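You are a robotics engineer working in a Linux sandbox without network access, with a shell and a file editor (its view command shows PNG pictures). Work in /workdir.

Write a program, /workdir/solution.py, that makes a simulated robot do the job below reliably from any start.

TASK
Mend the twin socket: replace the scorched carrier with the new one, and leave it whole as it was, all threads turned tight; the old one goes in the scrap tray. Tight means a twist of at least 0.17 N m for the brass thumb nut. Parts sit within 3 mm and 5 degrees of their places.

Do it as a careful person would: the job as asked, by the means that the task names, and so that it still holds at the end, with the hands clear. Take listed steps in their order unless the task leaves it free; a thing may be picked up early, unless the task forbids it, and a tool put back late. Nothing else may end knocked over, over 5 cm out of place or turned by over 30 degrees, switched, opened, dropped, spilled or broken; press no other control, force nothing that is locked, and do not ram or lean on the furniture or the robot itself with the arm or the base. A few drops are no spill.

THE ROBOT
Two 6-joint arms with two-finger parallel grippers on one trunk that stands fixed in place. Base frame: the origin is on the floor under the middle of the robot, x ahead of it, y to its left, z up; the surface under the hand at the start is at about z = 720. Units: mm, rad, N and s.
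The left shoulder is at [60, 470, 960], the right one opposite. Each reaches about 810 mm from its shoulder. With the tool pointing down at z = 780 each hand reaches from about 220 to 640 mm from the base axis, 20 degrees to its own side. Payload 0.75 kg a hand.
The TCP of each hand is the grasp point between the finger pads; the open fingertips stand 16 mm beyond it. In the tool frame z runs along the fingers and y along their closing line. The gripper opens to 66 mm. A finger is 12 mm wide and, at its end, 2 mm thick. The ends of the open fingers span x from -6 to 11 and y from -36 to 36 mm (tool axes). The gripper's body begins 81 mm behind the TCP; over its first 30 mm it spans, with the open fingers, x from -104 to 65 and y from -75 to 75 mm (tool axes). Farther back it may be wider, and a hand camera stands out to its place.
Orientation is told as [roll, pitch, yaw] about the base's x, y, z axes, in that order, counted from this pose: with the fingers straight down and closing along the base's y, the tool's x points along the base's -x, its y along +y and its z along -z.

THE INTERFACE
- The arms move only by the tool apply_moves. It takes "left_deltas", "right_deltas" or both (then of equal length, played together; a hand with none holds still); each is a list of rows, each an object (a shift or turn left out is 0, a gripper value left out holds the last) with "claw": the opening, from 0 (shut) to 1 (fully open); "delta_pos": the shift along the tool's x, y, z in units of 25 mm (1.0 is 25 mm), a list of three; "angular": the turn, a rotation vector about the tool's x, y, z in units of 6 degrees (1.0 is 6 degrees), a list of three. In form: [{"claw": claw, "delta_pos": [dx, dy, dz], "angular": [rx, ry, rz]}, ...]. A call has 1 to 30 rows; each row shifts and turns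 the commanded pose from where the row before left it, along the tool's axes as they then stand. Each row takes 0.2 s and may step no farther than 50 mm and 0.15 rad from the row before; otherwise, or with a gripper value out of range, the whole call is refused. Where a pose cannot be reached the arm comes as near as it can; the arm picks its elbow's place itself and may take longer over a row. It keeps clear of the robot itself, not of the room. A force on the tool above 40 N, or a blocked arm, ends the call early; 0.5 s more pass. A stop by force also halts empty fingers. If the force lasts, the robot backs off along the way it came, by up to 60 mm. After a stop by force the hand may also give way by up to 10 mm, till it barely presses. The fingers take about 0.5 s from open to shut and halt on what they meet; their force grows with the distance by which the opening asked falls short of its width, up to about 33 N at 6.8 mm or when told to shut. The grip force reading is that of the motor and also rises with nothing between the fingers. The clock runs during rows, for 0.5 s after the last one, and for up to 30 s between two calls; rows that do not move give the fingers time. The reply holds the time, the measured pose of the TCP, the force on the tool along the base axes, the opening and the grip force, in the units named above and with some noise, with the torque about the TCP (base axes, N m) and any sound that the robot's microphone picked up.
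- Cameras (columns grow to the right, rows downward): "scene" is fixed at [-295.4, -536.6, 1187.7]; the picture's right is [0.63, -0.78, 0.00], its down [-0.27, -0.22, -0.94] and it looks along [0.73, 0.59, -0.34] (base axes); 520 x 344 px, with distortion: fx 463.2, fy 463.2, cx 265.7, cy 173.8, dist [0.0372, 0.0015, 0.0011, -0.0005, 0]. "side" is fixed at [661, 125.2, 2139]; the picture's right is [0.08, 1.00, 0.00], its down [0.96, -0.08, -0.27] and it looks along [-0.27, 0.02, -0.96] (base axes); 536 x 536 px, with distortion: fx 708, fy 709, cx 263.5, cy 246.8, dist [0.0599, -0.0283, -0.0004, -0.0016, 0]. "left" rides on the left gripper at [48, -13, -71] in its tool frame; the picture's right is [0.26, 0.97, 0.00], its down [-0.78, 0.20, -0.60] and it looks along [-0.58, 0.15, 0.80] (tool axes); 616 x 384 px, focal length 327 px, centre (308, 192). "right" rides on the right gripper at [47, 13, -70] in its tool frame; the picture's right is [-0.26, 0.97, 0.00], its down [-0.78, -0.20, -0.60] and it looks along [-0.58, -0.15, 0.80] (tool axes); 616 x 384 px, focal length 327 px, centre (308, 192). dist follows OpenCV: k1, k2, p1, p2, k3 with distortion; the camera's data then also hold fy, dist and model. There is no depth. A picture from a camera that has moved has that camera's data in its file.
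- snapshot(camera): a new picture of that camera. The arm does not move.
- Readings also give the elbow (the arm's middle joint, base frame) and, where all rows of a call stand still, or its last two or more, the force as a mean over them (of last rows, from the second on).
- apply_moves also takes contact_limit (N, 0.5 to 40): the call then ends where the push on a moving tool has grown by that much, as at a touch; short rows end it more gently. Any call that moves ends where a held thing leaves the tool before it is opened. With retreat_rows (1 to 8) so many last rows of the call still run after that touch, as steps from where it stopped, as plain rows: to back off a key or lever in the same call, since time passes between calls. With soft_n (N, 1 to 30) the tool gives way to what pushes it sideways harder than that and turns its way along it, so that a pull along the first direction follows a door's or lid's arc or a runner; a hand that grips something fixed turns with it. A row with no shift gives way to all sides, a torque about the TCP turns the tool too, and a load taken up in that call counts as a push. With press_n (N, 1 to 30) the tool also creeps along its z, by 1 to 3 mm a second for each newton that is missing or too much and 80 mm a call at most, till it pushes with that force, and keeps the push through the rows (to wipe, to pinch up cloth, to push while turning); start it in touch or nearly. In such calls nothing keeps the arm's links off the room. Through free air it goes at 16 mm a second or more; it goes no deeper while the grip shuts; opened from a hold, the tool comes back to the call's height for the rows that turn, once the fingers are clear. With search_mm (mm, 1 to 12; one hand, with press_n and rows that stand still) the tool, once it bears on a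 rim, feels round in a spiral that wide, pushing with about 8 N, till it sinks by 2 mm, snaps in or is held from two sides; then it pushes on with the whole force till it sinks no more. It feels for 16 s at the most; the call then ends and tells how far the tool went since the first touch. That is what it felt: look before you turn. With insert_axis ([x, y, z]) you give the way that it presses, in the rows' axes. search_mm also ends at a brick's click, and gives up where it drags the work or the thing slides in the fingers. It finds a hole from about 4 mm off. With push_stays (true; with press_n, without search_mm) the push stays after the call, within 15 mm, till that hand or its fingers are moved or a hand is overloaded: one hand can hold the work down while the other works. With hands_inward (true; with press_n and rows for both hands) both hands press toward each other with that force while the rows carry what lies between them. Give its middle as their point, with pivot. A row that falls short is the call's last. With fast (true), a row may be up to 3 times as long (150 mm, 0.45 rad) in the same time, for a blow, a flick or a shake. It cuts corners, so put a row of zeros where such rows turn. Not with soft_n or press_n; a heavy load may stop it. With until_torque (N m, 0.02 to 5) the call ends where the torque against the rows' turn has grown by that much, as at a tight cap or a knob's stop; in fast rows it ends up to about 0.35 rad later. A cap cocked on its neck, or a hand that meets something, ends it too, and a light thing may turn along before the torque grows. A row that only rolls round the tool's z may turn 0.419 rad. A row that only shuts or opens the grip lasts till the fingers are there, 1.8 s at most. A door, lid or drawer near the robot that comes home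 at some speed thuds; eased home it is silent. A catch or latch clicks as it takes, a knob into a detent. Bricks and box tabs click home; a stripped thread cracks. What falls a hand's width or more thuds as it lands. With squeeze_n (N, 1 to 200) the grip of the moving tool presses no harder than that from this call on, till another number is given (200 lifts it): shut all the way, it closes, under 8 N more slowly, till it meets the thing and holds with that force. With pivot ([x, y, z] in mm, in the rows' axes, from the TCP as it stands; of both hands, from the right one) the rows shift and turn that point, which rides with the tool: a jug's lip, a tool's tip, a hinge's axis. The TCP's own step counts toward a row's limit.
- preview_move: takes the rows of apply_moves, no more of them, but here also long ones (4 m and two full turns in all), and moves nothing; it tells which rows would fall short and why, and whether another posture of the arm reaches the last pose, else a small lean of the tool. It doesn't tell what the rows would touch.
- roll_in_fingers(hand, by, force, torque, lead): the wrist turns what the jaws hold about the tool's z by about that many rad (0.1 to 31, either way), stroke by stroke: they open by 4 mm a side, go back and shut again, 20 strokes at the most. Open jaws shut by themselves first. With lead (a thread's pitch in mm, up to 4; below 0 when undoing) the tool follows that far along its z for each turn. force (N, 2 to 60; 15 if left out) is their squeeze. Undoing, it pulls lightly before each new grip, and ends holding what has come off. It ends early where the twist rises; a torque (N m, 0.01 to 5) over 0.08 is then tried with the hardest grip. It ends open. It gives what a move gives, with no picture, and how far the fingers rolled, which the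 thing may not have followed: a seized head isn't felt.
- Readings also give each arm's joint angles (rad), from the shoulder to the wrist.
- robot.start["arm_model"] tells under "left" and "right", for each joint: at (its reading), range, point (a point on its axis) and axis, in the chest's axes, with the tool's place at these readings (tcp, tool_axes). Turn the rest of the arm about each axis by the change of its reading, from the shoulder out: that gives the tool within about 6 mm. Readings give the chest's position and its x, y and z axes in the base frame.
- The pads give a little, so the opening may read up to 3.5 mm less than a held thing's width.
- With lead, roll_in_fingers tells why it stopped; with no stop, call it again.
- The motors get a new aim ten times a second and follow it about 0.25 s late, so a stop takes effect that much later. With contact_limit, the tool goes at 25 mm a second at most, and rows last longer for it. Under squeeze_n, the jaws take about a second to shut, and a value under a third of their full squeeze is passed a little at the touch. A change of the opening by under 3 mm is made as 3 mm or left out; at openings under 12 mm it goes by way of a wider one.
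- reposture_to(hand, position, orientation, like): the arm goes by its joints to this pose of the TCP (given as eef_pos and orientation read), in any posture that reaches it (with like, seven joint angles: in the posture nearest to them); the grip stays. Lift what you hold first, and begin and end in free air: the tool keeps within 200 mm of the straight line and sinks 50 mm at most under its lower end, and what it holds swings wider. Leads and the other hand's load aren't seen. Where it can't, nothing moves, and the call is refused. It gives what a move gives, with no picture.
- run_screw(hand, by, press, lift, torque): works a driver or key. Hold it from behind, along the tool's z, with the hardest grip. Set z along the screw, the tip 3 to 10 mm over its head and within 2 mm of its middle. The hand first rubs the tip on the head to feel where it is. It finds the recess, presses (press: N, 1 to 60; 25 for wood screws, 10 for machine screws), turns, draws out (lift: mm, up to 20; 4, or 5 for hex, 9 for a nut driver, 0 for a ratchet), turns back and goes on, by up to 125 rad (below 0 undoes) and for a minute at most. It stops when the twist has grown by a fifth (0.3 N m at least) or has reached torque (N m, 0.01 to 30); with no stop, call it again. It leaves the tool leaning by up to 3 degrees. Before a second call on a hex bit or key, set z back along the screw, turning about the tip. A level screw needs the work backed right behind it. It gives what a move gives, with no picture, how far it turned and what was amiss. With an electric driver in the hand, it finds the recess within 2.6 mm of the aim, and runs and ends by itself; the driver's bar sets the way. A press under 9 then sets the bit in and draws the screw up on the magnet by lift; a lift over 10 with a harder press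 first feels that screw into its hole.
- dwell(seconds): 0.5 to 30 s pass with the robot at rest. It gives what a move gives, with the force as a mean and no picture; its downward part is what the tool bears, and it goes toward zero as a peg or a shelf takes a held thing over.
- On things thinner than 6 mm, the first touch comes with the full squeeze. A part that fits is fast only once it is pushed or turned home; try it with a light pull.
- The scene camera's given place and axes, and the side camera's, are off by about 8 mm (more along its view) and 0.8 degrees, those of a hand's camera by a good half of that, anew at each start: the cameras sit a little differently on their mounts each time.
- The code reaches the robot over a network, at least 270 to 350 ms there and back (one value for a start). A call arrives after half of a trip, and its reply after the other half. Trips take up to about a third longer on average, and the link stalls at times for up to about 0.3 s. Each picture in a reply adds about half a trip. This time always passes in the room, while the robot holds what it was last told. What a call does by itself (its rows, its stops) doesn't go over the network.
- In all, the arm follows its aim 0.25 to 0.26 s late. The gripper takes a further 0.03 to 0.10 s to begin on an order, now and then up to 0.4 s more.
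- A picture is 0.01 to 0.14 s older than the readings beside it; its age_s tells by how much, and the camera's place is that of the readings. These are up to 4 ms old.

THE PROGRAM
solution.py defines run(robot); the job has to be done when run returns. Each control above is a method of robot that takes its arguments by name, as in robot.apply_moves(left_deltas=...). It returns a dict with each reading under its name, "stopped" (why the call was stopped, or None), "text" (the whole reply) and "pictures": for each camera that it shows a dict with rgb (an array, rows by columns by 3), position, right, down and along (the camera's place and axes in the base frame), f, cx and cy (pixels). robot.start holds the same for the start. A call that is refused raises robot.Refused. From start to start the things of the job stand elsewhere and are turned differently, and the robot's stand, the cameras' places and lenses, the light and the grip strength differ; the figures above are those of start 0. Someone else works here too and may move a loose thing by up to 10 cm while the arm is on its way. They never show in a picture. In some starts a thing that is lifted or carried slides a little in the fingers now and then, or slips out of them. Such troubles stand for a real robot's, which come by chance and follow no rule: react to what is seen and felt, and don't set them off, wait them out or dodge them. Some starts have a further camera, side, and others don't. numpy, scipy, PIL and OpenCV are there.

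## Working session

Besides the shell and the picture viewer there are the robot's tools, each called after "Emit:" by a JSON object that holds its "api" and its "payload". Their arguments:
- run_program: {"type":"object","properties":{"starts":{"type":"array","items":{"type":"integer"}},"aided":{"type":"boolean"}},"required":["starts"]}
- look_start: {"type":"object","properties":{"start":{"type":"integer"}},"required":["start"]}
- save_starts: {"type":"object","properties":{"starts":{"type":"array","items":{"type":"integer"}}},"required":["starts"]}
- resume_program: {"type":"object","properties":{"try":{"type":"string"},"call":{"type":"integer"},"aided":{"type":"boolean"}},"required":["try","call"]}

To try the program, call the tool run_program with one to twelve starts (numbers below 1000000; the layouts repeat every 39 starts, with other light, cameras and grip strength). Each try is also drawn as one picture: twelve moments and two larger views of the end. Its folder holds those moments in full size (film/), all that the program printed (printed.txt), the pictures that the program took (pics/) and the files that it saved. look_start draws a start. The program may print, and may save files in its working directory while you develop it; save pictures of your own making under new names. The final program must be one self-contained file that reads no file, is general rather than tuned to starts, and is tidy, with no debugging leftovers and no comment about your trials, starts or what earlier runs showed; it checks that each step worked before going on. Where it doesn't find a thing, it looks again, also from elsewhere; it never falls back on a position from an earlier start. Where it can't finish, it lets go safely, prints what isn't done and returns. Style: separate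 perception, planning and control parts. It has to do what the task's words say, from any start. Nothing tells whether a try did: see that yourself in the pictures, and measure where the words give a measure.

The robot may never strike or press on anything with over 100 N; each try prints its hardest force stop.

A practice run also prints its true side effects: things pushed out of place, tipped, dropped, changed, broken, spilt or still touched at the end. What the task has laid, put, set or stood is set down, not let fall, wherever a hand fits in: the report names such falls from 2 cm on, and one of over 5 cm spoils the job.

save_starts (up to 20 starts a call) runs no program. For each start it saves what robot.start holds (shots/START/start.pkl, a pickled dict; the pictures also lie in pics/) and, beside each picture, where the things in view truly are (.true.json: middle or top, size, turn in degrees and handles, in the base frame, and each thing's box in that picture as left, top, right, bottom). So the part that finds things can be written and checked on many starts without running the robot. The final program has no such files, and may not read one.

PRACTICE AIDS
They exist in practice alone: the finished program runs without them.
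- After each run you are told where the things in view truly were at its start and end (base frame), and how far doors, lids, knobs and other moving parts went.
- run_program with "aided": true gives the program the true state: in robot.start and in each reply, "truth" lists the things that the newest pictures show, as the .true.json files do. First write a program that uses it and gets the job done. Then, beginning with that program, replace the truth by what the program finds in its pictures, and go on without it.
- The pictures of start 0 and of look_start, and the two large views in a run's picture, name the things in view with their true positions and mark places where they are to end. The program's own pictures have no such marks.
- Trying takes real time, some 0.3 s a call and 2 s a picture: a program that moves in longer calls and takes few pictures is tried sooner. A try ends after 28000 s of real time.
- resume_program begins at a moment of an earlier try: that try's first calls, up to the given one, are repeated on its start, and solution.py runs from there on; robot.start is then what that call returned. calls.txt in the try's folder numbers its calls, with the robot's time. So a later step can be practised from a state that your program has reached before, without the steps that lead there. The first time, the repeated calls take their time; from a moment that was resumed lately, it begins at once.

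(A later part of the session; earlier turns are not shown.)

```bash
cd /workdir; cat src/p0_geometry.py src/p1_tracker.py
```

```text
"""Mends the twin socket: swaps the scorched carrier for the new one and closes the socket again.

The program has five parts: geometry, perception, planning, control and the job itself.
Lengths are in mm, angles in rad, and poses are 4 x 4 matrices.
"""
import itertools
from functools import partial

import cv2
import numpy as np
from scipy.ndimage import map_coordinates
from scipy.spatial.transform import Rotation

# ======================================================================================
# Geometry
# ======================================================================================

TABLE = 720.
X, Y, UP = np.eye(3)
FINGERS_DOWN = np.diag([-1., 1., -1.])


def turn(vector):
    return cv2.Rodrigues(np.array(vector, float))[0]


def turn_vector(matrix):
    return Rotation.from_matrix(matrix).as_rotvec()


def nearest_turn(matrix):
    u, _, v = np.linalg.svd(matrix)
    return u @ v


def pose(position=(0, 0, 0), rotation=np.eye(3)):
    T = np.eye(4)
    T[:3, :3], T[:3, 3] = rotation, position
    return T


def level(position, yaw=0.):
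    return pose(position, turn(UP * yaw))


def yaw_of(T):
    return np.arctan2(T[1, 0], T[0, 0])


def inverse(T):
    return pose(-T[:3, :3].T @ T[:3, 3], T[:3, :3].T)


def apply(T, points):
    return np.asarray(points) @ T[:3, :3].T + T[:3, 3]


def shifted(T, shift):
    return pose(T[:3, 3] + shift, T[:3, :3])


def gap(A, B):
    """The shift and the turn from A to B, in the base's axes."""
    return np.r_[B[:3, 3] - A[:3, 3], turn_vector(B[:3, :3] @ A[:3, :3].T)]


def stepped(T, step):
    """T moved by a shift and a turn in the base's axes."""
    return pose(T[:3, 3] + step[:3], turn(step[3:]) @ T[:3, :3])


def offset(A, B):
    """The shift and the turn from A to B, in A's axes."""
    return gap(np.eye(4), inverse(A) @ B)


def nudged(T, step):
    """T moved by a shift and a turn in its own axes."""
    return T @ pose(step[:3], turn(step[3:]))


def norm(vector):
    return np.linalg.norm(vector, axis=-1)


def unit(vector):
    return vector / (norm(vector)[..., None] + 1e-12)


def spread(shift, height, tilt, yaw):
    """The covariance of a pose, from its standard deviations in mm and degrees."""
    return np.diag(np.r_[np.broadcast_to(shift, 2), height, np.radians(np.r_[np.broadcast_to(tilt, 2), yaw])] ** 2)


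class Trouble(Exception):
    """A step did not work, but may when tried again."""


class DeadEnd(Exception):
    """The job cannot go on."""


# ======================================================================================
# Perception: fitting the outline of a model to a hand camera's picture
# ======================================================================================

# Colour channels; a shape names the one in which it is brighter than its surroundings.
# Metal may glare or look black, so on it any change of colour or brightness is an edge.
RED, WHITE, YELLOW, DARK, METAL, LIGHT = range(6)
CHANNELS = np.array([[1, -1, 0], [0, 0, .6], [.25, .5, -.75], [-.2, -.2, -.2], [.17, .33, -.5], [.2, .2, .2]], np.float32)

# Corners of convex pieces that cover one finger, with y counted from its pad.
FINGER_PIECES = [
    [(7.6, 0, 17.2), (7.6, 2.2, 17.2), (-2.3, 0, 16.4), (18.5, 24.3, -36), (-20.7, 5, -36), (-20, 24, -36), (15, 5, -36)],
    [(24, 0, -47), (24, 22, -47), (15, 32, -45), (-20, 32, -45), (-20, 3, -45), (20, 0, -55), (20, 30, -55)]]


class View:
    """A picture of a hand camera."""

    def __init__(self, picture):
        self.rgb = np.asarray(picture['rgb'], np.float32)
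        self.rows, self.columns = self.rgb.shape[:2]
        self.focal = picture['f']
        self.centre = np.array([picture['cx'], picture['cy']])
        axes = np.array([picture['right'], picture['down'], picture['along']], float).T
        self.stated = pose(picture['position'], nearest_turn(axes))
        self.planes = cv2.GaussianBlur(self.rgb, (0, 0), .7) @ CHANNELS.T
        self.blind = np.zeros((self.rows, self.columns), bool)
        self.eye = self.tool_read = None
        self.gradients = {}

    @property
    def camera(self):
        """The camera's pose in the base frame, as far as it is known now."""
        return self.eye.true(self.tool_read) @ inverse(self.eye.mount)

    def project(self, points):
        return points[..., :2] / np.maximum(points[..., 2:], 5.) * self.focal + self.centre

    def pixel(self, uv):
        return (np.clip(uv[..., 1] + .5, 0, self.rows - 1).astype(int),
                np.clip(uv[..., 0] + .5, 0, self.columns - 1).astype(int))

    def sees(self, uv, margin=3):
        inside = (uv > margin).all(-1) & (uv < np.array([self.columns, self.rows]) - 1 - margin).all(-1)
        return inside & ~self.blind[self.pixel(uv)]

    def mask(self, corners):
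        """Leaves out what lies behind a convex body, given by its corners in the camera's frame."""
        hull = cv2.convexHull(np.round(self.project(corners)).astype(np.int32))
        covered = cv2.fillConvexPoly(np.zeros(self.blind.shape, np.uint8), hull, 1)
        self.blind |= cv2.dilate(covered, np.ones((7, 7), np.uint8)) > 0

    def gradient(self, blur):
        if blur not in self.gradients:
            planes = [cv2.GaussianBlur(plane, (0, 0), blur) for plane in cv2.split(self.planes)]
            slopes = [[cv2.Sobel(plane, -1, 1, 0), cv2.Sobel(plane, -1, 0, 1)] for plane in planes]
            self.gradients[blur] = (np.array(slopes).transpose(0, 2, 3, 1) * (blur / 8)).astype(np.float16)
        return self.gradients[blur]


class Shape:
    """A piece of a model.

    edges(eye) gives rows of point, tangent and outward direction as seen from the eye;
    hides(points, eye) tells which points it covers. A shape that is 'sunk' into the one
    listed before it is not covered by that one.
    """
    channel, weight, step, solid, sunk = None, 1., 3., False, False

    def __init__(self, at=(0, 0, 0), **fields):
        self.at = at if np.shape(at) == (4, 4) else pose(at)
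        self.__dict__.update(fields)

    def segment(self, a, b, out):
        a, b = np.asarray(a, float), np.asarray(b, float)
        count = max(2, int(norm(b - a) / self.step))
        points = a + (b - a) * ((np.arange(count) + .5) / count)[:, None]
        return np.c_[points, np.tile(np.r_[unit(b - a), out], (count, 1))]

    def circle(self, height=0.):
        count = max(10, int(2 * np.pi * abs(self.radius) / self.step))
        angles = (np.arange(count) + .5) * 2 * np.pi / count
        out = np.c_[np.cos(angles), np.sin(angles), 0 * angles]
        return np.c_[out * self.radius + UP * height, np.cross(UP, out), out]


class Line(Shape):
    def edges(self, eye):
        return self.segment(self.a, self.b, self.out)


class Ring(Shape):
    """A round spot; with a radius below 0, a round gap in its channel."""

    def edges(self, eye):
        return self.circle()


class Box(Shape):
    """Stands on its origin. Its edges are rounded, the upright ones by 'corner' more."""
    solid, rounding, corner = True, 0., 0.

    def edges(self, eye):
        middle = UP * self.size[2] / 2
        half, eye = np.array(self.size) / 2 - self.rounding, eye - middle
        rows = [np.zeros((0, 9))]
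        for a, sb, sc in itertools.product(range(3), (-1, 1), (-1, 1)):
            along, b, c = np.eye(3)[a], np.eye(3)[a - 2] * sb, np.eye(3)[a - 1] * sc
            extra = self.corner * (a == 2)
            point = (b + c) * (half - extra)
            facing = sum((eye - point) @ side > 0 for side in (b, c))
            if facing == 1 or (facing == 2 and self.channel == METAL and a != 2):
                out = unit(np.cross(along, eye - point) if facing == 1 else b + c)
                out *= np.sign(out @ (b + c))
                point = middle + point + out * (self.rounding + extra)
                reach = along * (half[a] - .7 - self.corner + extra)
                rows.append(self.segment(point - reach, point + reach, out))
        return np.vstack(rows)

    def hides(self, points, eye):
        half = np.array(self.size) / 2 - (.35 * self.rounding + .25)
        rays, points = eye - points + 1e-9, points - UP * self.size[2] / 2
        a, b = (-half - points) / rays, (half - points) / rays
        return np.maximum(np.minimum(a, b).max(1), 0) < np.minimum(np.maximum(a, b).min(1), 1)


class Cylinder(Shape):
    """Stands on its origin."""
    solid = True

    def edges(self, eye):
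        foot, top = self.circle(), self.circle(self.height)
        near = foot[:, 6:] @ eye > self.radius
        rows = [top, foot[near]]
        if norm(eye[:2]) > 1.2 * self.radius:
            for side in (-1, 1):
                out = turn(UP * side * np.arccos(self.radius / norm(eye[:2]))) @ unit(eye * [1, 1, 0])
                rows.append(self.segment(out * self.radius, out * self.radius + UP * self.height, out))
        return np.vstack(rows)

    def hides(self, points, eye):
        rays = eye - points + 1e-9
        a, b = (.2 - points[:, 2]) / rays[:, 2], (self.height - .2 - points[:, 2]) / rays[:, 2]
        first, last = np.maximum(np.minimum(a, b), 0), np.minimum(np.maximum(a, b), 1)
        closest = np.clip(-(points * rays)[:, :2].sum(1) / norm(rays[:, :2]) ** 2, first, last)
        return (first < last) & (norm((points + rays * closest[:, None])[:, :2]) < self.radius - .2)


def moved(shapes, T):
    return [type(shape)(**{**shape.__dict__, 'at': T @ shape.at}) for shape in shapes]


def contrast(channel, fall):
    """How much of an edge each point has; fall(channel) tells how a channel falls off outward there."""
    own, metal = fall(channel), channel == METAL
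    return np.where(metal, np.hypot(own, .4 * fall(np.full_like(channel, LIGHT))), own) if metal.any() else own


class Outline:
    """The edge points of a model that the camera sees. T and the blockers are in the camera's frame."""

    def __init__(self, view, model, T, blockers=(), margin=3):
        eye, rows = inverse(T)[:3, 3], [np.zeros((0, 13))]
        body = -1
        for index, shape in enumerate(model):
            body = body if shape.sunk else index
            if shape.channel is not None:
                edges, R = shape.edges(apply(inverse(shape.at), eye)), shape.at[:3, :3]
                rows.append(np.c_[apply(shape.at, edges[:, :3]), edges[:, 3:6] @ R.T, edges[:, 6:] @ R.T,
                                  np.tile([shape.channel, shape.weight, index, body], (len(edges), 1))])
        rows = np.vstack(rows)
        keep = (apply(T, rows[:, :3])[:, 2] > 15) & view.sees(view.project(apply(T, rows[:, :3])), margin)
        for index, shape in enumerate(list(model) + moved(blockers, inverse(T))):
            if shape.solid:
                local = inverse(shape.at)
                keep &= ~shape.hides(apply(local, rows[:, :3]), apply(local, eye)) | (rows[:, 11:] == index).any(1)
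        rows = rows[keep]
        self.points, self.channel, self.weight = rows[:, :3], rows[:, 9].astype(int), rows[:, 10]
        self.shape = rows[:, 11].astype(int)
        self.uv = view.project(apply(T, self.points))
        self.along = unit(view.project(apply(T, self.points + .1 * rows[:, 3:6])) - self.uv)
        normal = self.along[:, ::-1] * [-1, 1]
        outward = view.project(apply(T, self.points + .1 * rows[:, 6:9])) - self.uv
        self.normal = normal * np.sign((outward * normal).sum(1, keepdims=True) + 1e-12)

    def peaks(self, view, reach):
        """The offsets along each normal at which the picture has a fitting edge, and how clear each is."""
        steps = np.arange(-reach - 1.5, reach + 2.)
        uv = (self.uv + np.array([-1.2, 0, 1.2])[:, None, None] * self.along)[:, :, None] + self.normal[:, None] * steps[:, None]

        def fall(channel):
            index = [uv[..., 1], uv[..., 0], np.broadcast_to(channel[:, None], uv.shape[:3])]
            return -np.diff(map_coordinates(view.planes, index, order=1, mode='nearest').mean(0)).T

        drop = contrast(self.channel, fall).T
        a, b, c = drop[:, :-2], drop[:, 1:-1], drop[:, 2:]
        at = steps[1:-2] + .5 + np.clip(.5 * (a - c) / np.minimum(a - 2 * b + c, -1e-6), -.5, .5)
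        seen = view.sees(self.uv[:, None] + self.normal[:, None] * at[..., None], 1)
        strength = np.where((b > a) & (b >= c) & (b > 0) & seen, b, 0)
        best = np.argsort(-strength, axis=1)[:, :3]
        at, strength = np.take_along_axis(at, best, 1), np.take_along_axis(strength, best, 1)
        return at, strength ** 2 / (strength ** 2 + 2.5 ** 2) * np.sqrt(strength / (strength[:, :1] + 1e-6))


class Fit:
    """A model's pose T in the camera, fitted to the picture's edges from a first guess.

    share is the part of the outline that lies on edges. info and pull are the curvature and
    the slope, at T, of the log likelihood that the picture gives.
    """

    def __init__(self, view, model, T, prior, doubt, blockers=(), swell=.6):
        self.T, self.share, self.count, self.score = T, 0., 0, -np.inf
        known = np.zeros((8, 8))
        known[:6, :6], known[6:, 6:] = np.linalg.inv(doubt), np.eye(2) / swell ** 2
        bloom = np.zeros(2)
        for scale in (5, 3, 1.8, 1.2, .9):
            outline = Outline(view, model, T, blockers)
            if len(outline.points) < 8:
                return
            at, clear = outline.peaks(view, int(2.5 * scale + 2))
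            blooms = np.c_[np.array([0, 1, 0, -1, 0, 1])[outline.channel], np.isin(outline.channel, (YELLOW, METAL))]
            weight = outline.weight / (4 * scale ** 2)
            for _ in range(3):
                points = apply(T, outline.points)
                miss = at - (((view.project(points) - outline.uv) * outline.normal).sum(1) + blooms @ bloom)[:, None]
                match = clear * np.exp(-.5 * (miss / scale) ** 2)
                match /= match.sum(1, keepdims=True) + .15
                across = outline.normal * view.focal / points[:, 2:]
                slope = np.c_[across, -(across * points[:, :2]).sum(1) / points[:, 2]] @ T[:3, :3]
                J = np.c_[slope, np.cross(outline.points, slope), blooms]
                H = (J.T * match.sum(1) * weight) @ J + known
                step = np.linalg.solve(H, J.T @ ((match * miss).sum(1) * weight) - known @ np.r_[offset(prior, T), bloom])
                T, bloom = nudged(T, step[:6]), bloom + step[6:]
        self.T, self.outline, self.count = T, outline, len(outline.points)
        self.hit = (clear * np.exp(-.5 * (miss / 1.2) ** 2)).max(1)
        self.share = np.average(self.hit, weights=outline.weight)
        self.pull = known[:6, :6] @ offset(prior, T)
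        self.doubt = np.linalg.inv(H)[:6, :6]
        self.info = np.linalg.inv(self.doubt) - known[:6, :6]
        self.score = (self.hit - .25) @ outline.weight - .5 * offset(prior, T) @ self.pull

    @property
    def good(self):
        return self.count >= 15 and self.share >= .5


def guesses(view, model, prior, doubt, blockers):
    """A few distinct poses near the prior whose outlines lie well on the picture's edges."""
    outline = Outline(view, model, prior, blockers, margin=-60)
    if len(outline.points) < 8:
        return []
    random = np.random.default_rng(0)
    some = random.permutation(len(outline.points))[:160]
    points, normal, root = outline.points[some], outline.normal[some], np.linalg.cholesky(doubt)

    def projected(samples):
        steps = samples @ root.T
        turned = np.einsum('kij,nj->kni', Rotation.from_rotvec(steps[:, 3:]).as_matrix(), points)
        return view.project(apply(prior, turned + steps[:, None, :3]))

    samples = random.normal(size=(2500, 6)) * random.uniform(.3, 1.4, (2500, 1))
    for blur, jitter in ((6, .3), (4, .18), (2.5, .1), (2.5, 0)):
        uv = projected(samples)
        slopes, pixels = view.gradient(blur), view.pixel(uv)
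        edge = np.maximum(contrast(outline.channel[some], lambda channel: -(slopes[(channel, *pixels)] * normal).sum(-1)), 0)
        rating = ((edge / (edge + 6) - .12) * view.sees(uv, 1)) @ outline.weight[some] - .15 * (samples ** 2).sum(1)
        samples = samples[np.argsort(-rating)[:40]]
        if jitter:
            noise = random.normal(size=(800, 6)) * jitter * random.uniform(.2, 1, (800, 1))
            samples = np.r_[samples, np.repeat(samples, 20, 0) + noise]
    uv, chosen = projected(samples), []
    for index in range(len(samples)):
        if all(np.abs(((uv[index] - uv[other]) * normal).sum(1)).mean() > 2.5 for other in chosen):
            chosen.append(index)
    return [nudged(prior, root @ samples[index]) for index in chosen[:3]]


def locate(view, model, prior, doubt, blockers=(), **options):
    """The best fit of a model near its prior pose in the camera; doubt is in the model's axes."""
    starts = [prior] + guesses(view, model, prior, doubt, blockers)
    return max((Fit(view, model, T, prior, doubt, blockers, **options) for T in starts), key=lambda fit: fit.score)
```

```bash
cd /workdir; cat src/p2_scene.py
```

```text
# ======================================================================================
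# Perception: the parts, and where they are
# ======================================================================================

CORNERS = list(itertools.product((-1, 1), (-1, 1)))
STUD_X, STUD_HEIGHT = 60., 54.
SLOT_Y, SLOT_FLOOR = 9.5, 8.
GUIDE_HEIGHT = 6.
TRAY_FLOOR = 4.

# Kinds of surface in the table map; STRANGE is whatever does not look like bare table.
REDDISH, WHITISH, STRANGE = range(3)


class Part:
    """A thing of the job, with its origin at the middle of its underside and x along its length.

    local is its pose in its parent, which is another part, an arm, or None for the table.
    marks tell how it shows in the table map: kind of surface, outer size, inner size and weight.
    It is gripped across its width, with the fingertips at tip_height above its underside, and
    it comes clear of its seat when lifted by depth.
    """
    marks = ()
    tilt = .15
    blur = spread(.1, .15, .08, .08)
    shows_on_parent = True
    tip_height, opening, squeeze, depth = 4., 58., 20., GUIDE_HEIGHT
    turns, leans = np.radians([0, 180]), np.radians([-10, 0, 8, 16, 23, 30])

    def __init__(self, name, parent=None, position=(0, 0, 0)):
        self.name, self.parent = name, parent
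        self.seat = pose(position)
        self.local = None if parent is None else self.seat

    @property
    def T(self):
        return self.local if self.parent is None else self.parent.T @ self.local

    @property
    def root(self):
        return self.parent.root if isinstance(self.parent, Part) else self

    @property
    def height(self):
        return self.size[2]

    def corners(self, T):
        """The corners of its underside when it is at T."""
        return apply(T, np.c_[CORNERS, np.zeros(4)] * self.size / 2)


def outlined(kind, length, width):
    return [(kind, (length, width), (0, 0), 1.), (kind, (length + 36, width + 36), (length + 14, width + 14), -.8)]


class Block(Part):
    size = (200., 100., 20.)
    height = size[2] + STUD_HEIGHT + 4
    marks = [(REDDISH, (200, 100), (165, 70), 1.), (WHITISH, (150, 56), (0, 0), .5), (REDDISH, (236, 136), (214, 114), -1.)]
    shapes = ([Box(size=size, rounding=4.5, channel=RED, step=5.)]
              + [Ring((side * 88.3, 0, 20), radius=2.8, channel=DARK, sunk=True) for side in (-1, 1)]
              + [Box((x * 29.6, y * 23.1, 20), size=(19.5, 2.6, GUIDE_HEIGHT), rounding=.8, channel=WHITE) for x, y in CORNERS]
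              + [Box((side * 38, 0, 20), size=(2.6, 31, GUIDE_HEIGHT), rounding=.8, channel=WHITE) for side in (-1, 1)]
              + [Cylinder((side * STUD_X, 0, 20), radius=3., height=STUD_HEIGHT) for side in (-1, 1)])


class Cover(Part):
    size = (152., 58., 40.)
    marks = outlined(WHITISH, 152, 58)
    tip_height, opening, squeeze, depth = 20., 66., 25., STUD_HEIGHT
    shapes = ([Box(size=(152.2, 58.3, 40), rounding=6., channel=WHITE, step=4.)]
              + [Ring((x * 23, y * SLOT_Y, 30.8), radius=2.6, channel=DARK, sunk=True, step=1.5) for x, y in CORNERS])


class Nut(Part):
    size = (24., 24., 12.)
    marks = outlined(STRANGE, 20, 20)
    tip_height, opening, squeeze, depth = 2.3, 36., 15., 8.
    turns, leans = np.radians(np.arange(0, 360, 45)), [0.]
    shapes = [Cylinder((0, 0, 2.3), radius=12.15, height=8.8, channel=METAL, step=2.),
              Ring((0, 0, 11.1), radius=3.1, channel=METAL, sunk=True, step=1.5)]


class Bar(Part):
    size = (58., 8., 20.)
    marks = outlined(STRANGE, 58, 12)
    tip_height, opening, depth = 11.5, 14.5, 9.
    shapes = ([Box(size=size, rounding=1.5, channel=METAL, step=2.)]
              + [Ring((side * 22.8, 0, 20), radius=2.3, channel=DARK, sunk=True, step=1.5) for side in (-1, 1)]
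              + [Ring((0, 0, 20.3), radius=2.6, channel=METAL, sunk=True, step=1.5)])


class NewCarrier(Part):
    size = (72., 42., 17.)
    marks = outlined(WHITISH, 72, 42)
    tilt = 7.
    shapes = ([Box(size=size, rounding=.4, channel=WHITE, step=2.5)]
              + [Line(a=(-30, s * SLOT_Y + y * 4.8, 17), b=(30, s * SLOT_Y + y * 4.8, 17), out=-y * Y,
                      channel=LIGHT, sunk=True, step=2.5) for s, y in CORNERS]
              + [Line(a=(x * 30, s * SLOT_Y - 4, 17), b=(x * 30, s * SLOT_Y + 4, 17), out=-x * X,
                      channel=LIGHT, sunk=True, step=1.5) for s, x in CORNERS])


class OldCarrier(Part):
    size = NewCarrier.size
    marks = outlined(STRANGE, 72, 42)
    shows_on_parent = False
    shapes = [Box(size=size, rounding=.4, channel=YELLOW, step=2.5)]


class Tray(Part):
    size = (140., 110., 28.)
    marks = outlined(REDDISH, 134, 104) + [(WHITISH, (134, 104), (0, 0), -1.)]
    blur = spread(3, 4, 3, 2)
    shapes = [Box(size=size, rounding=2., channel=RED, step=6., solid=False)]


class Eye:
    """A hand camera: how it sits on the tool, and how far the tool's true pose is from its reading."""

    def __init__(self, picture, tool_read, width):
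        view = View(picture)
        self.stated_mount = inverse(view.stated) @ tool_read
        self.mount = self.fit_mount(view, width)
        self.local = np.eye(4)
        self.last_read = tool_read

    def fit_mount(self, view, width):
        """The tool's pose in the camera, from the outline of the fingers."""
        lines = []
        for side in (-1, 1):
            for a, b, out, step in (((8.18, 3.26, 14), (13.93, 14.97, -14), (1, 1, 0), 1.),
                                    ((6, -.13, 17.08), (-2, .02, 16.42), (0, -.3, 1), .6),
                                    ((-3.1, .21, 14), (-12.96, 2.87, -14), (-1, -1, 0), 1.)):
                a, b, out = np.array([a + Y * width / 2, b + Y * width / 2, out]) * [1, side, 1]
                lines.append(Line(a=a, b=b, out=out, channel=DARK, step=step))
        fit = locate(view, moved(lines, self.stated_mount), np.eye(4), spread(4.5, 4.5, .25, .25), swell=.3)
        return fit.T @ self.stated_mount if fit.good else self.stated_mount

    def true(self, read):
        return pose(read[:3, 3] + self.local[:3, 3], self.local[:3, :3] @ read[:3, :3])

    def as_read(self, T):
        """The readings for one true pose or for an array of them."""
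        read = np.array(T)
        read[..., :3, 3] -= self.local[:3, 3]
        read[..., :3, :3] = self.local[:3, :3].T @ read[..., :3, :3]
        return read

    def view(self, picture, width):
        view = View(picture)
        for side, piece in itertools.product((-1, 1), FINGER_PIECES):
            view.mask(apply(self.mount, (np.array(piece) + Y * width / 2) * [1, side, 1]))
        view.eye, view.tool_read = self, view.stated @ self.stated_mount
        return view


class TableMap:
    """What some views show of a level plane, as a grid over x and y."""
    CELL = 3.
    POINTS = np.stack(np.meshgrid(np.arange(120, 700, CELL), np.arange(-480, 680, CELL), indexing='ij'), -1)

    def __init__(self, views, height):
        points = np.dstack([self.POINTS, np.full(self.POINTS.shape[:2], height)])
        total, weights = 0, 1e-12
        for view in views:
            local = apply(inverse(view.camera), points)
            uv = view.project(local).astype(np.float32)
            steepness = (view.camera[2, 3] - height) / norm(local)
            weight = view.sees(uv) * (local[..., 2] > 0) * (steepness > .5) * steepness ** 16
            colours = cv2.remap(cv2.GaussianBlur(view.rgb, (0, 0), 1.), uv[..., 0], uv[..., 1], cv2.INTER_LINEAR)
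            total = total + self.surfaces(colours, colours[weight > 0]) * weight[..., None]
            weights = weights + weight
        self.kinds = (total / weights[..., None]).astype(np.float32)
        self.seen = weights > 1e-9

    @staticmethod
    def surfaces(colours, seen):
        grey = seen[(np.ptp(seen, axis=1) < .25 * seen.max(1)) & (seen.max(1) > 35)]
        r, g, b = np.moveaxis((colours + 6) / (np.median(grey, axis=0) + 6 if len(grey) else 110), -1, 0)
        warm, yellow, least = (r - g) / (r + g), (g - b) / (g + b), np.minimum(np.minimum(r, g), b)
        reddish = np.clip((warm - .08) / .08, 0, 1) * np.clip((.4 - yellow) / .1, 0, 1)
        whitish = np.clip((least - 1.2) / .3, 0, 1)
        strange = np.maximum(np.clip((np.hypot(warm, yellow) - .05) / .05, 0, 1), np.clip((least - 1.4) / .3, 0, 1))
        return np.dstack([reddish, whitish, strange])

    @classmethod
    def covered(cls, part, T, margin):
        """The cells under a part at the pose T."""
        local = (cls.POINTS - T[:2, 3]) @ T[:2, :2]
        return (np.abs(local) < np.array(part.size[:2]) / 2 + margin).all(-1)

    @classmethod
    def stamp(cls, size, yaw, radius):
        """A rectangle turned by yaw, as a square patch of cells."""
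        steps = np.arange(-int(radius / cls.CELL) - 1, int(radius / cls.CELL) + 2) * cls.CELL
        local = np.stack(np.meshgrid(steps, steps, indexing='ij'), -1) @ turn(UP * yaw)[:2, :2]
        return np.clip((np.array(size) / 2 - np.abs(local)).min(-1) / cls.CELL + .5, 0, 1) * (size[0] > 0)

    def candidates(self, part, others):
        """The places and yaws at which the map looks most like the part, best first."""
        kinds = self.kinds.copy()
        for other in others:
            kinds[self.covered(other, other.T, 8)] = 0
        yaws, scores = np.radians(np.arange(0, 180, 6)), []
        for yaw in yaws:
            score = 0
            for kind, outer, inner, weight in part.marks:
                ring = self.stamp(outer, yaw, norm(outer) / 2) - self.stamp(inner, yaw, norm(outer) / 2)
                score = score + cv2.filter2D(kinds[..., kind], -1, ring * weight / ring.sum(), borderType=cv2.BORDER_CONSTANT)
            scores.append(score)
        best, found = np.max(scores, axis=0), []
        while len(found) < 4 and best.max() > .15:
            cell = np.unravel_index(best.argmax(), best.shape)
            found.append((self.POINTS[cell], yaws[np.argmax(scores, axis=0)[cell]]))
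            best[norm(self.POINTS - self.POINTS[cell]) < max(20, part.size[1] / 2)] = 0
        return found


class Scene:
    """The parts and the two eyes. One Kalman filter holds the eyes' errors and the poses on the table."""

    def __init__(self, eyes):
        top = Block.size[2]
        self.block, self.tray, self.new = Block('socket'), Tray('scrap tray'), NewCarrier('new carrier')
        self.old = OldCarrier('scorched carrier', self.block, UP * top)
        self.cover = Cover('cover', self.block, UP * top)
        self.bars = [Bar('contact bar', self.old, (0, side * SLOT_Y, SLOT_FLOOR)) for side in (-1, 1)]
        self.nuts = [Nut('thumb nut', self.block, (side * STUD_X, 0, top + Cover.size[2])) for side in (-1, 1)]
        self.parts = [self.block, self.tray, self.new, self.old, self.cover] + self.bars + self.nuts
        self.bodies = list(eyes) + self.parts
        self.doubt = np.zeros((6 * len(self.bodies),) * 2)
        for eye in eyes:
            self.loosen(eye, spread(3, 4, 2.5, 3.5))

    def slot(self, body):
        index = 6 * self.bodies.index(body)
        return slice(index, index + 6)

    def loosen(self, body, doubt):
        self.doubt[self.slot(body), self.slot(body)] += doubt

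    def lay(self, part, T, doubt):
        """Notes that a part lies on the table at T."""
        part.parent, part.local = None, T
        self.doubt[self.slot(part)], self.doubt[:, self.slot(part)] = 0, 0
        self.loosen(part, doubt)

    def known(self):
        return [part for part in self.parts if part.root.local is not None]

    def standing(self):
        return [part for part in self.known() if part.parent is None]

    def family(self, part):
        """A part and all that rides on it."""
        return [part] + [member for child in self.parts if child.parent is part for member in self.family(child)]

    def model(self, part):
        shapes = list(part.shapes)
        for child in self.parts:
            if child.parent is part:
                own = moved(self.model(child), child.local)
                for shape in own[:0 if child.shows_on_parent else len(child.shapes)]:
                    shape.channel = None
                shapes += own
        return shapes

    def blockers(self, view, part):
        """The shapes of all other parts, in the camera's frame."""
        family, camera = self.family(part), inverse(view.camera)
        return [shape for other in self.known() if other not in family
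                for shape in moved([shape for shape in other.shapes if shape.solid], camera @ other.T)]

    def account_for_travel(self, view):
        """An eye's error changes with the arm's posture."""
        way = gap(view.eye.last_read, view.tool_read)
        far, turned = min(norm(way[:3]), 300), min(norm(way[3:]), 2)
        view.eye.last_read = view.tool_read
        shift, tilt = .1 + .008 * far + 1.2 * turned, .04 + .0015 * far + .3 * turned
        self.loosen(view.eye, spread(shift, shift, tilt, tilt))

    def sensitivity(self, view, part):
        """How the part's pose in the camera, in the part's axes, follows from the filter's state."""
        H, R = np.zeros((6, len(self.doubt))), np.kron(np.eye(2), part.T[:3, :3].T)
        lever = np.eye(6)
        lever[:3, 3:] = np.cross(part.T[:3, 3] - view.eye.true(view.tool_read)[:3, 3], np.eye(3))
        H[:, self.slot(part)], H[:, self.slot(view.eye)] = R, -R @ lever
        return H

    def absorb(self, view, part, fit):
        H = self.sensitivity(view, part)
        expected = H @ self.doubt @ H.T + part.blur
        gain = self.doubt @ H.T @ np.linalg.inv(np.eye(6) + fit.info @ expected)
        step = gain @ (fit.info @ offset(inverse(view.camera) @ part.T, fit.T) + fit.pull)
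        self.doubt -= gain @ fit.info @ H @ self.doubt
        self.doubt = (self.doubt + self.doubt.T) / 2
        for body in self.bodies:
            if body.local is not None and getattr(body, 'parent', None) is None:
                body.local = stepped(body.local, step[self.slot(body)])

    def track(self, view, part):
        """Fits a part on the table, with all that rides on it, where it is expected; tells whether it is there."""
        self.account_for_travel(view)
        H = self.sensitivity(view, part)
        doubt = 2 * H @ self.doubt @ H.T + spread(.5, .5, .25, .25) + part.blur
        model, expected, blockers = self.model(part), inverse(view.camera) @ part.T, self.blockers(view, part)
        fit = locate(view, model, expected, doubt, blockers)
        if fit.share < .7:
            wider = locate(view, model, expected, doubt + spread(15, 0, 0, 8), blockers)
            if wider.good and wider.share > max(.6, fit.share + .1):
                self.loosen(part, spread(30, 0, 0, 15))
                fit = wider
        if fit.good:
            self.absorb(view, part, fit)
        return fit.good

    def measure(self, view, part, doubt):
        """Fits a part that rides on another or in a hand; tells whether it is there."""
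        fit = locate(view, self.model(part), inverse(view.camera) @ part.T, doubt, self.blockers(view, part))
        if fit.good:
            part.local = inverse(part.parent.T) @ view.camera @ fit.T
        return fit.good

    def search(self, views, part):
        """Looks for a part anywhere on the table that the views show; tells whether it was found."""
        others = [other for other in self.standing() if other is not part]
        model, best = self.model(part), None
        for eye in {view.eye: None for view in views}:
            own = [view for view in views if view.eye is eye]
            for place, yaw in TableMap(own, TABLE + .8 * part.size[2]).candidates(part, others):
                if part.local is not None and np.cos(yaw - yaw_of(part.T)) < 0:
                    yaw += np.pi
                T = level(np.r_[place, TABLE], yaw)
                view = max(own, key=lambda view: len(Outline(view, model, inverse(view.camera) @ T).points))
                fit = locate(view, model, inverse(view.camera) @ T, spread(7, 6, max(3, part.tilt), 5), self.blockers(view, part))
                if fit.good and fit.share > .55 and (best is None or fit.score > best[0].score):
                    best = fit, view
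        if best is None:
            return False
        fit, view = best
        T = view.camera @ fit.T
        self.lay(part, level(np.r_[T[:2, 3], TABLE + part.tilt / 2], yaw_of(T)), spread(100, .2 + part.tilt / 2, part.tilt, 30))
        self.account_for_travel(view)
        self.absorb(view, part, fit)
        return True
```

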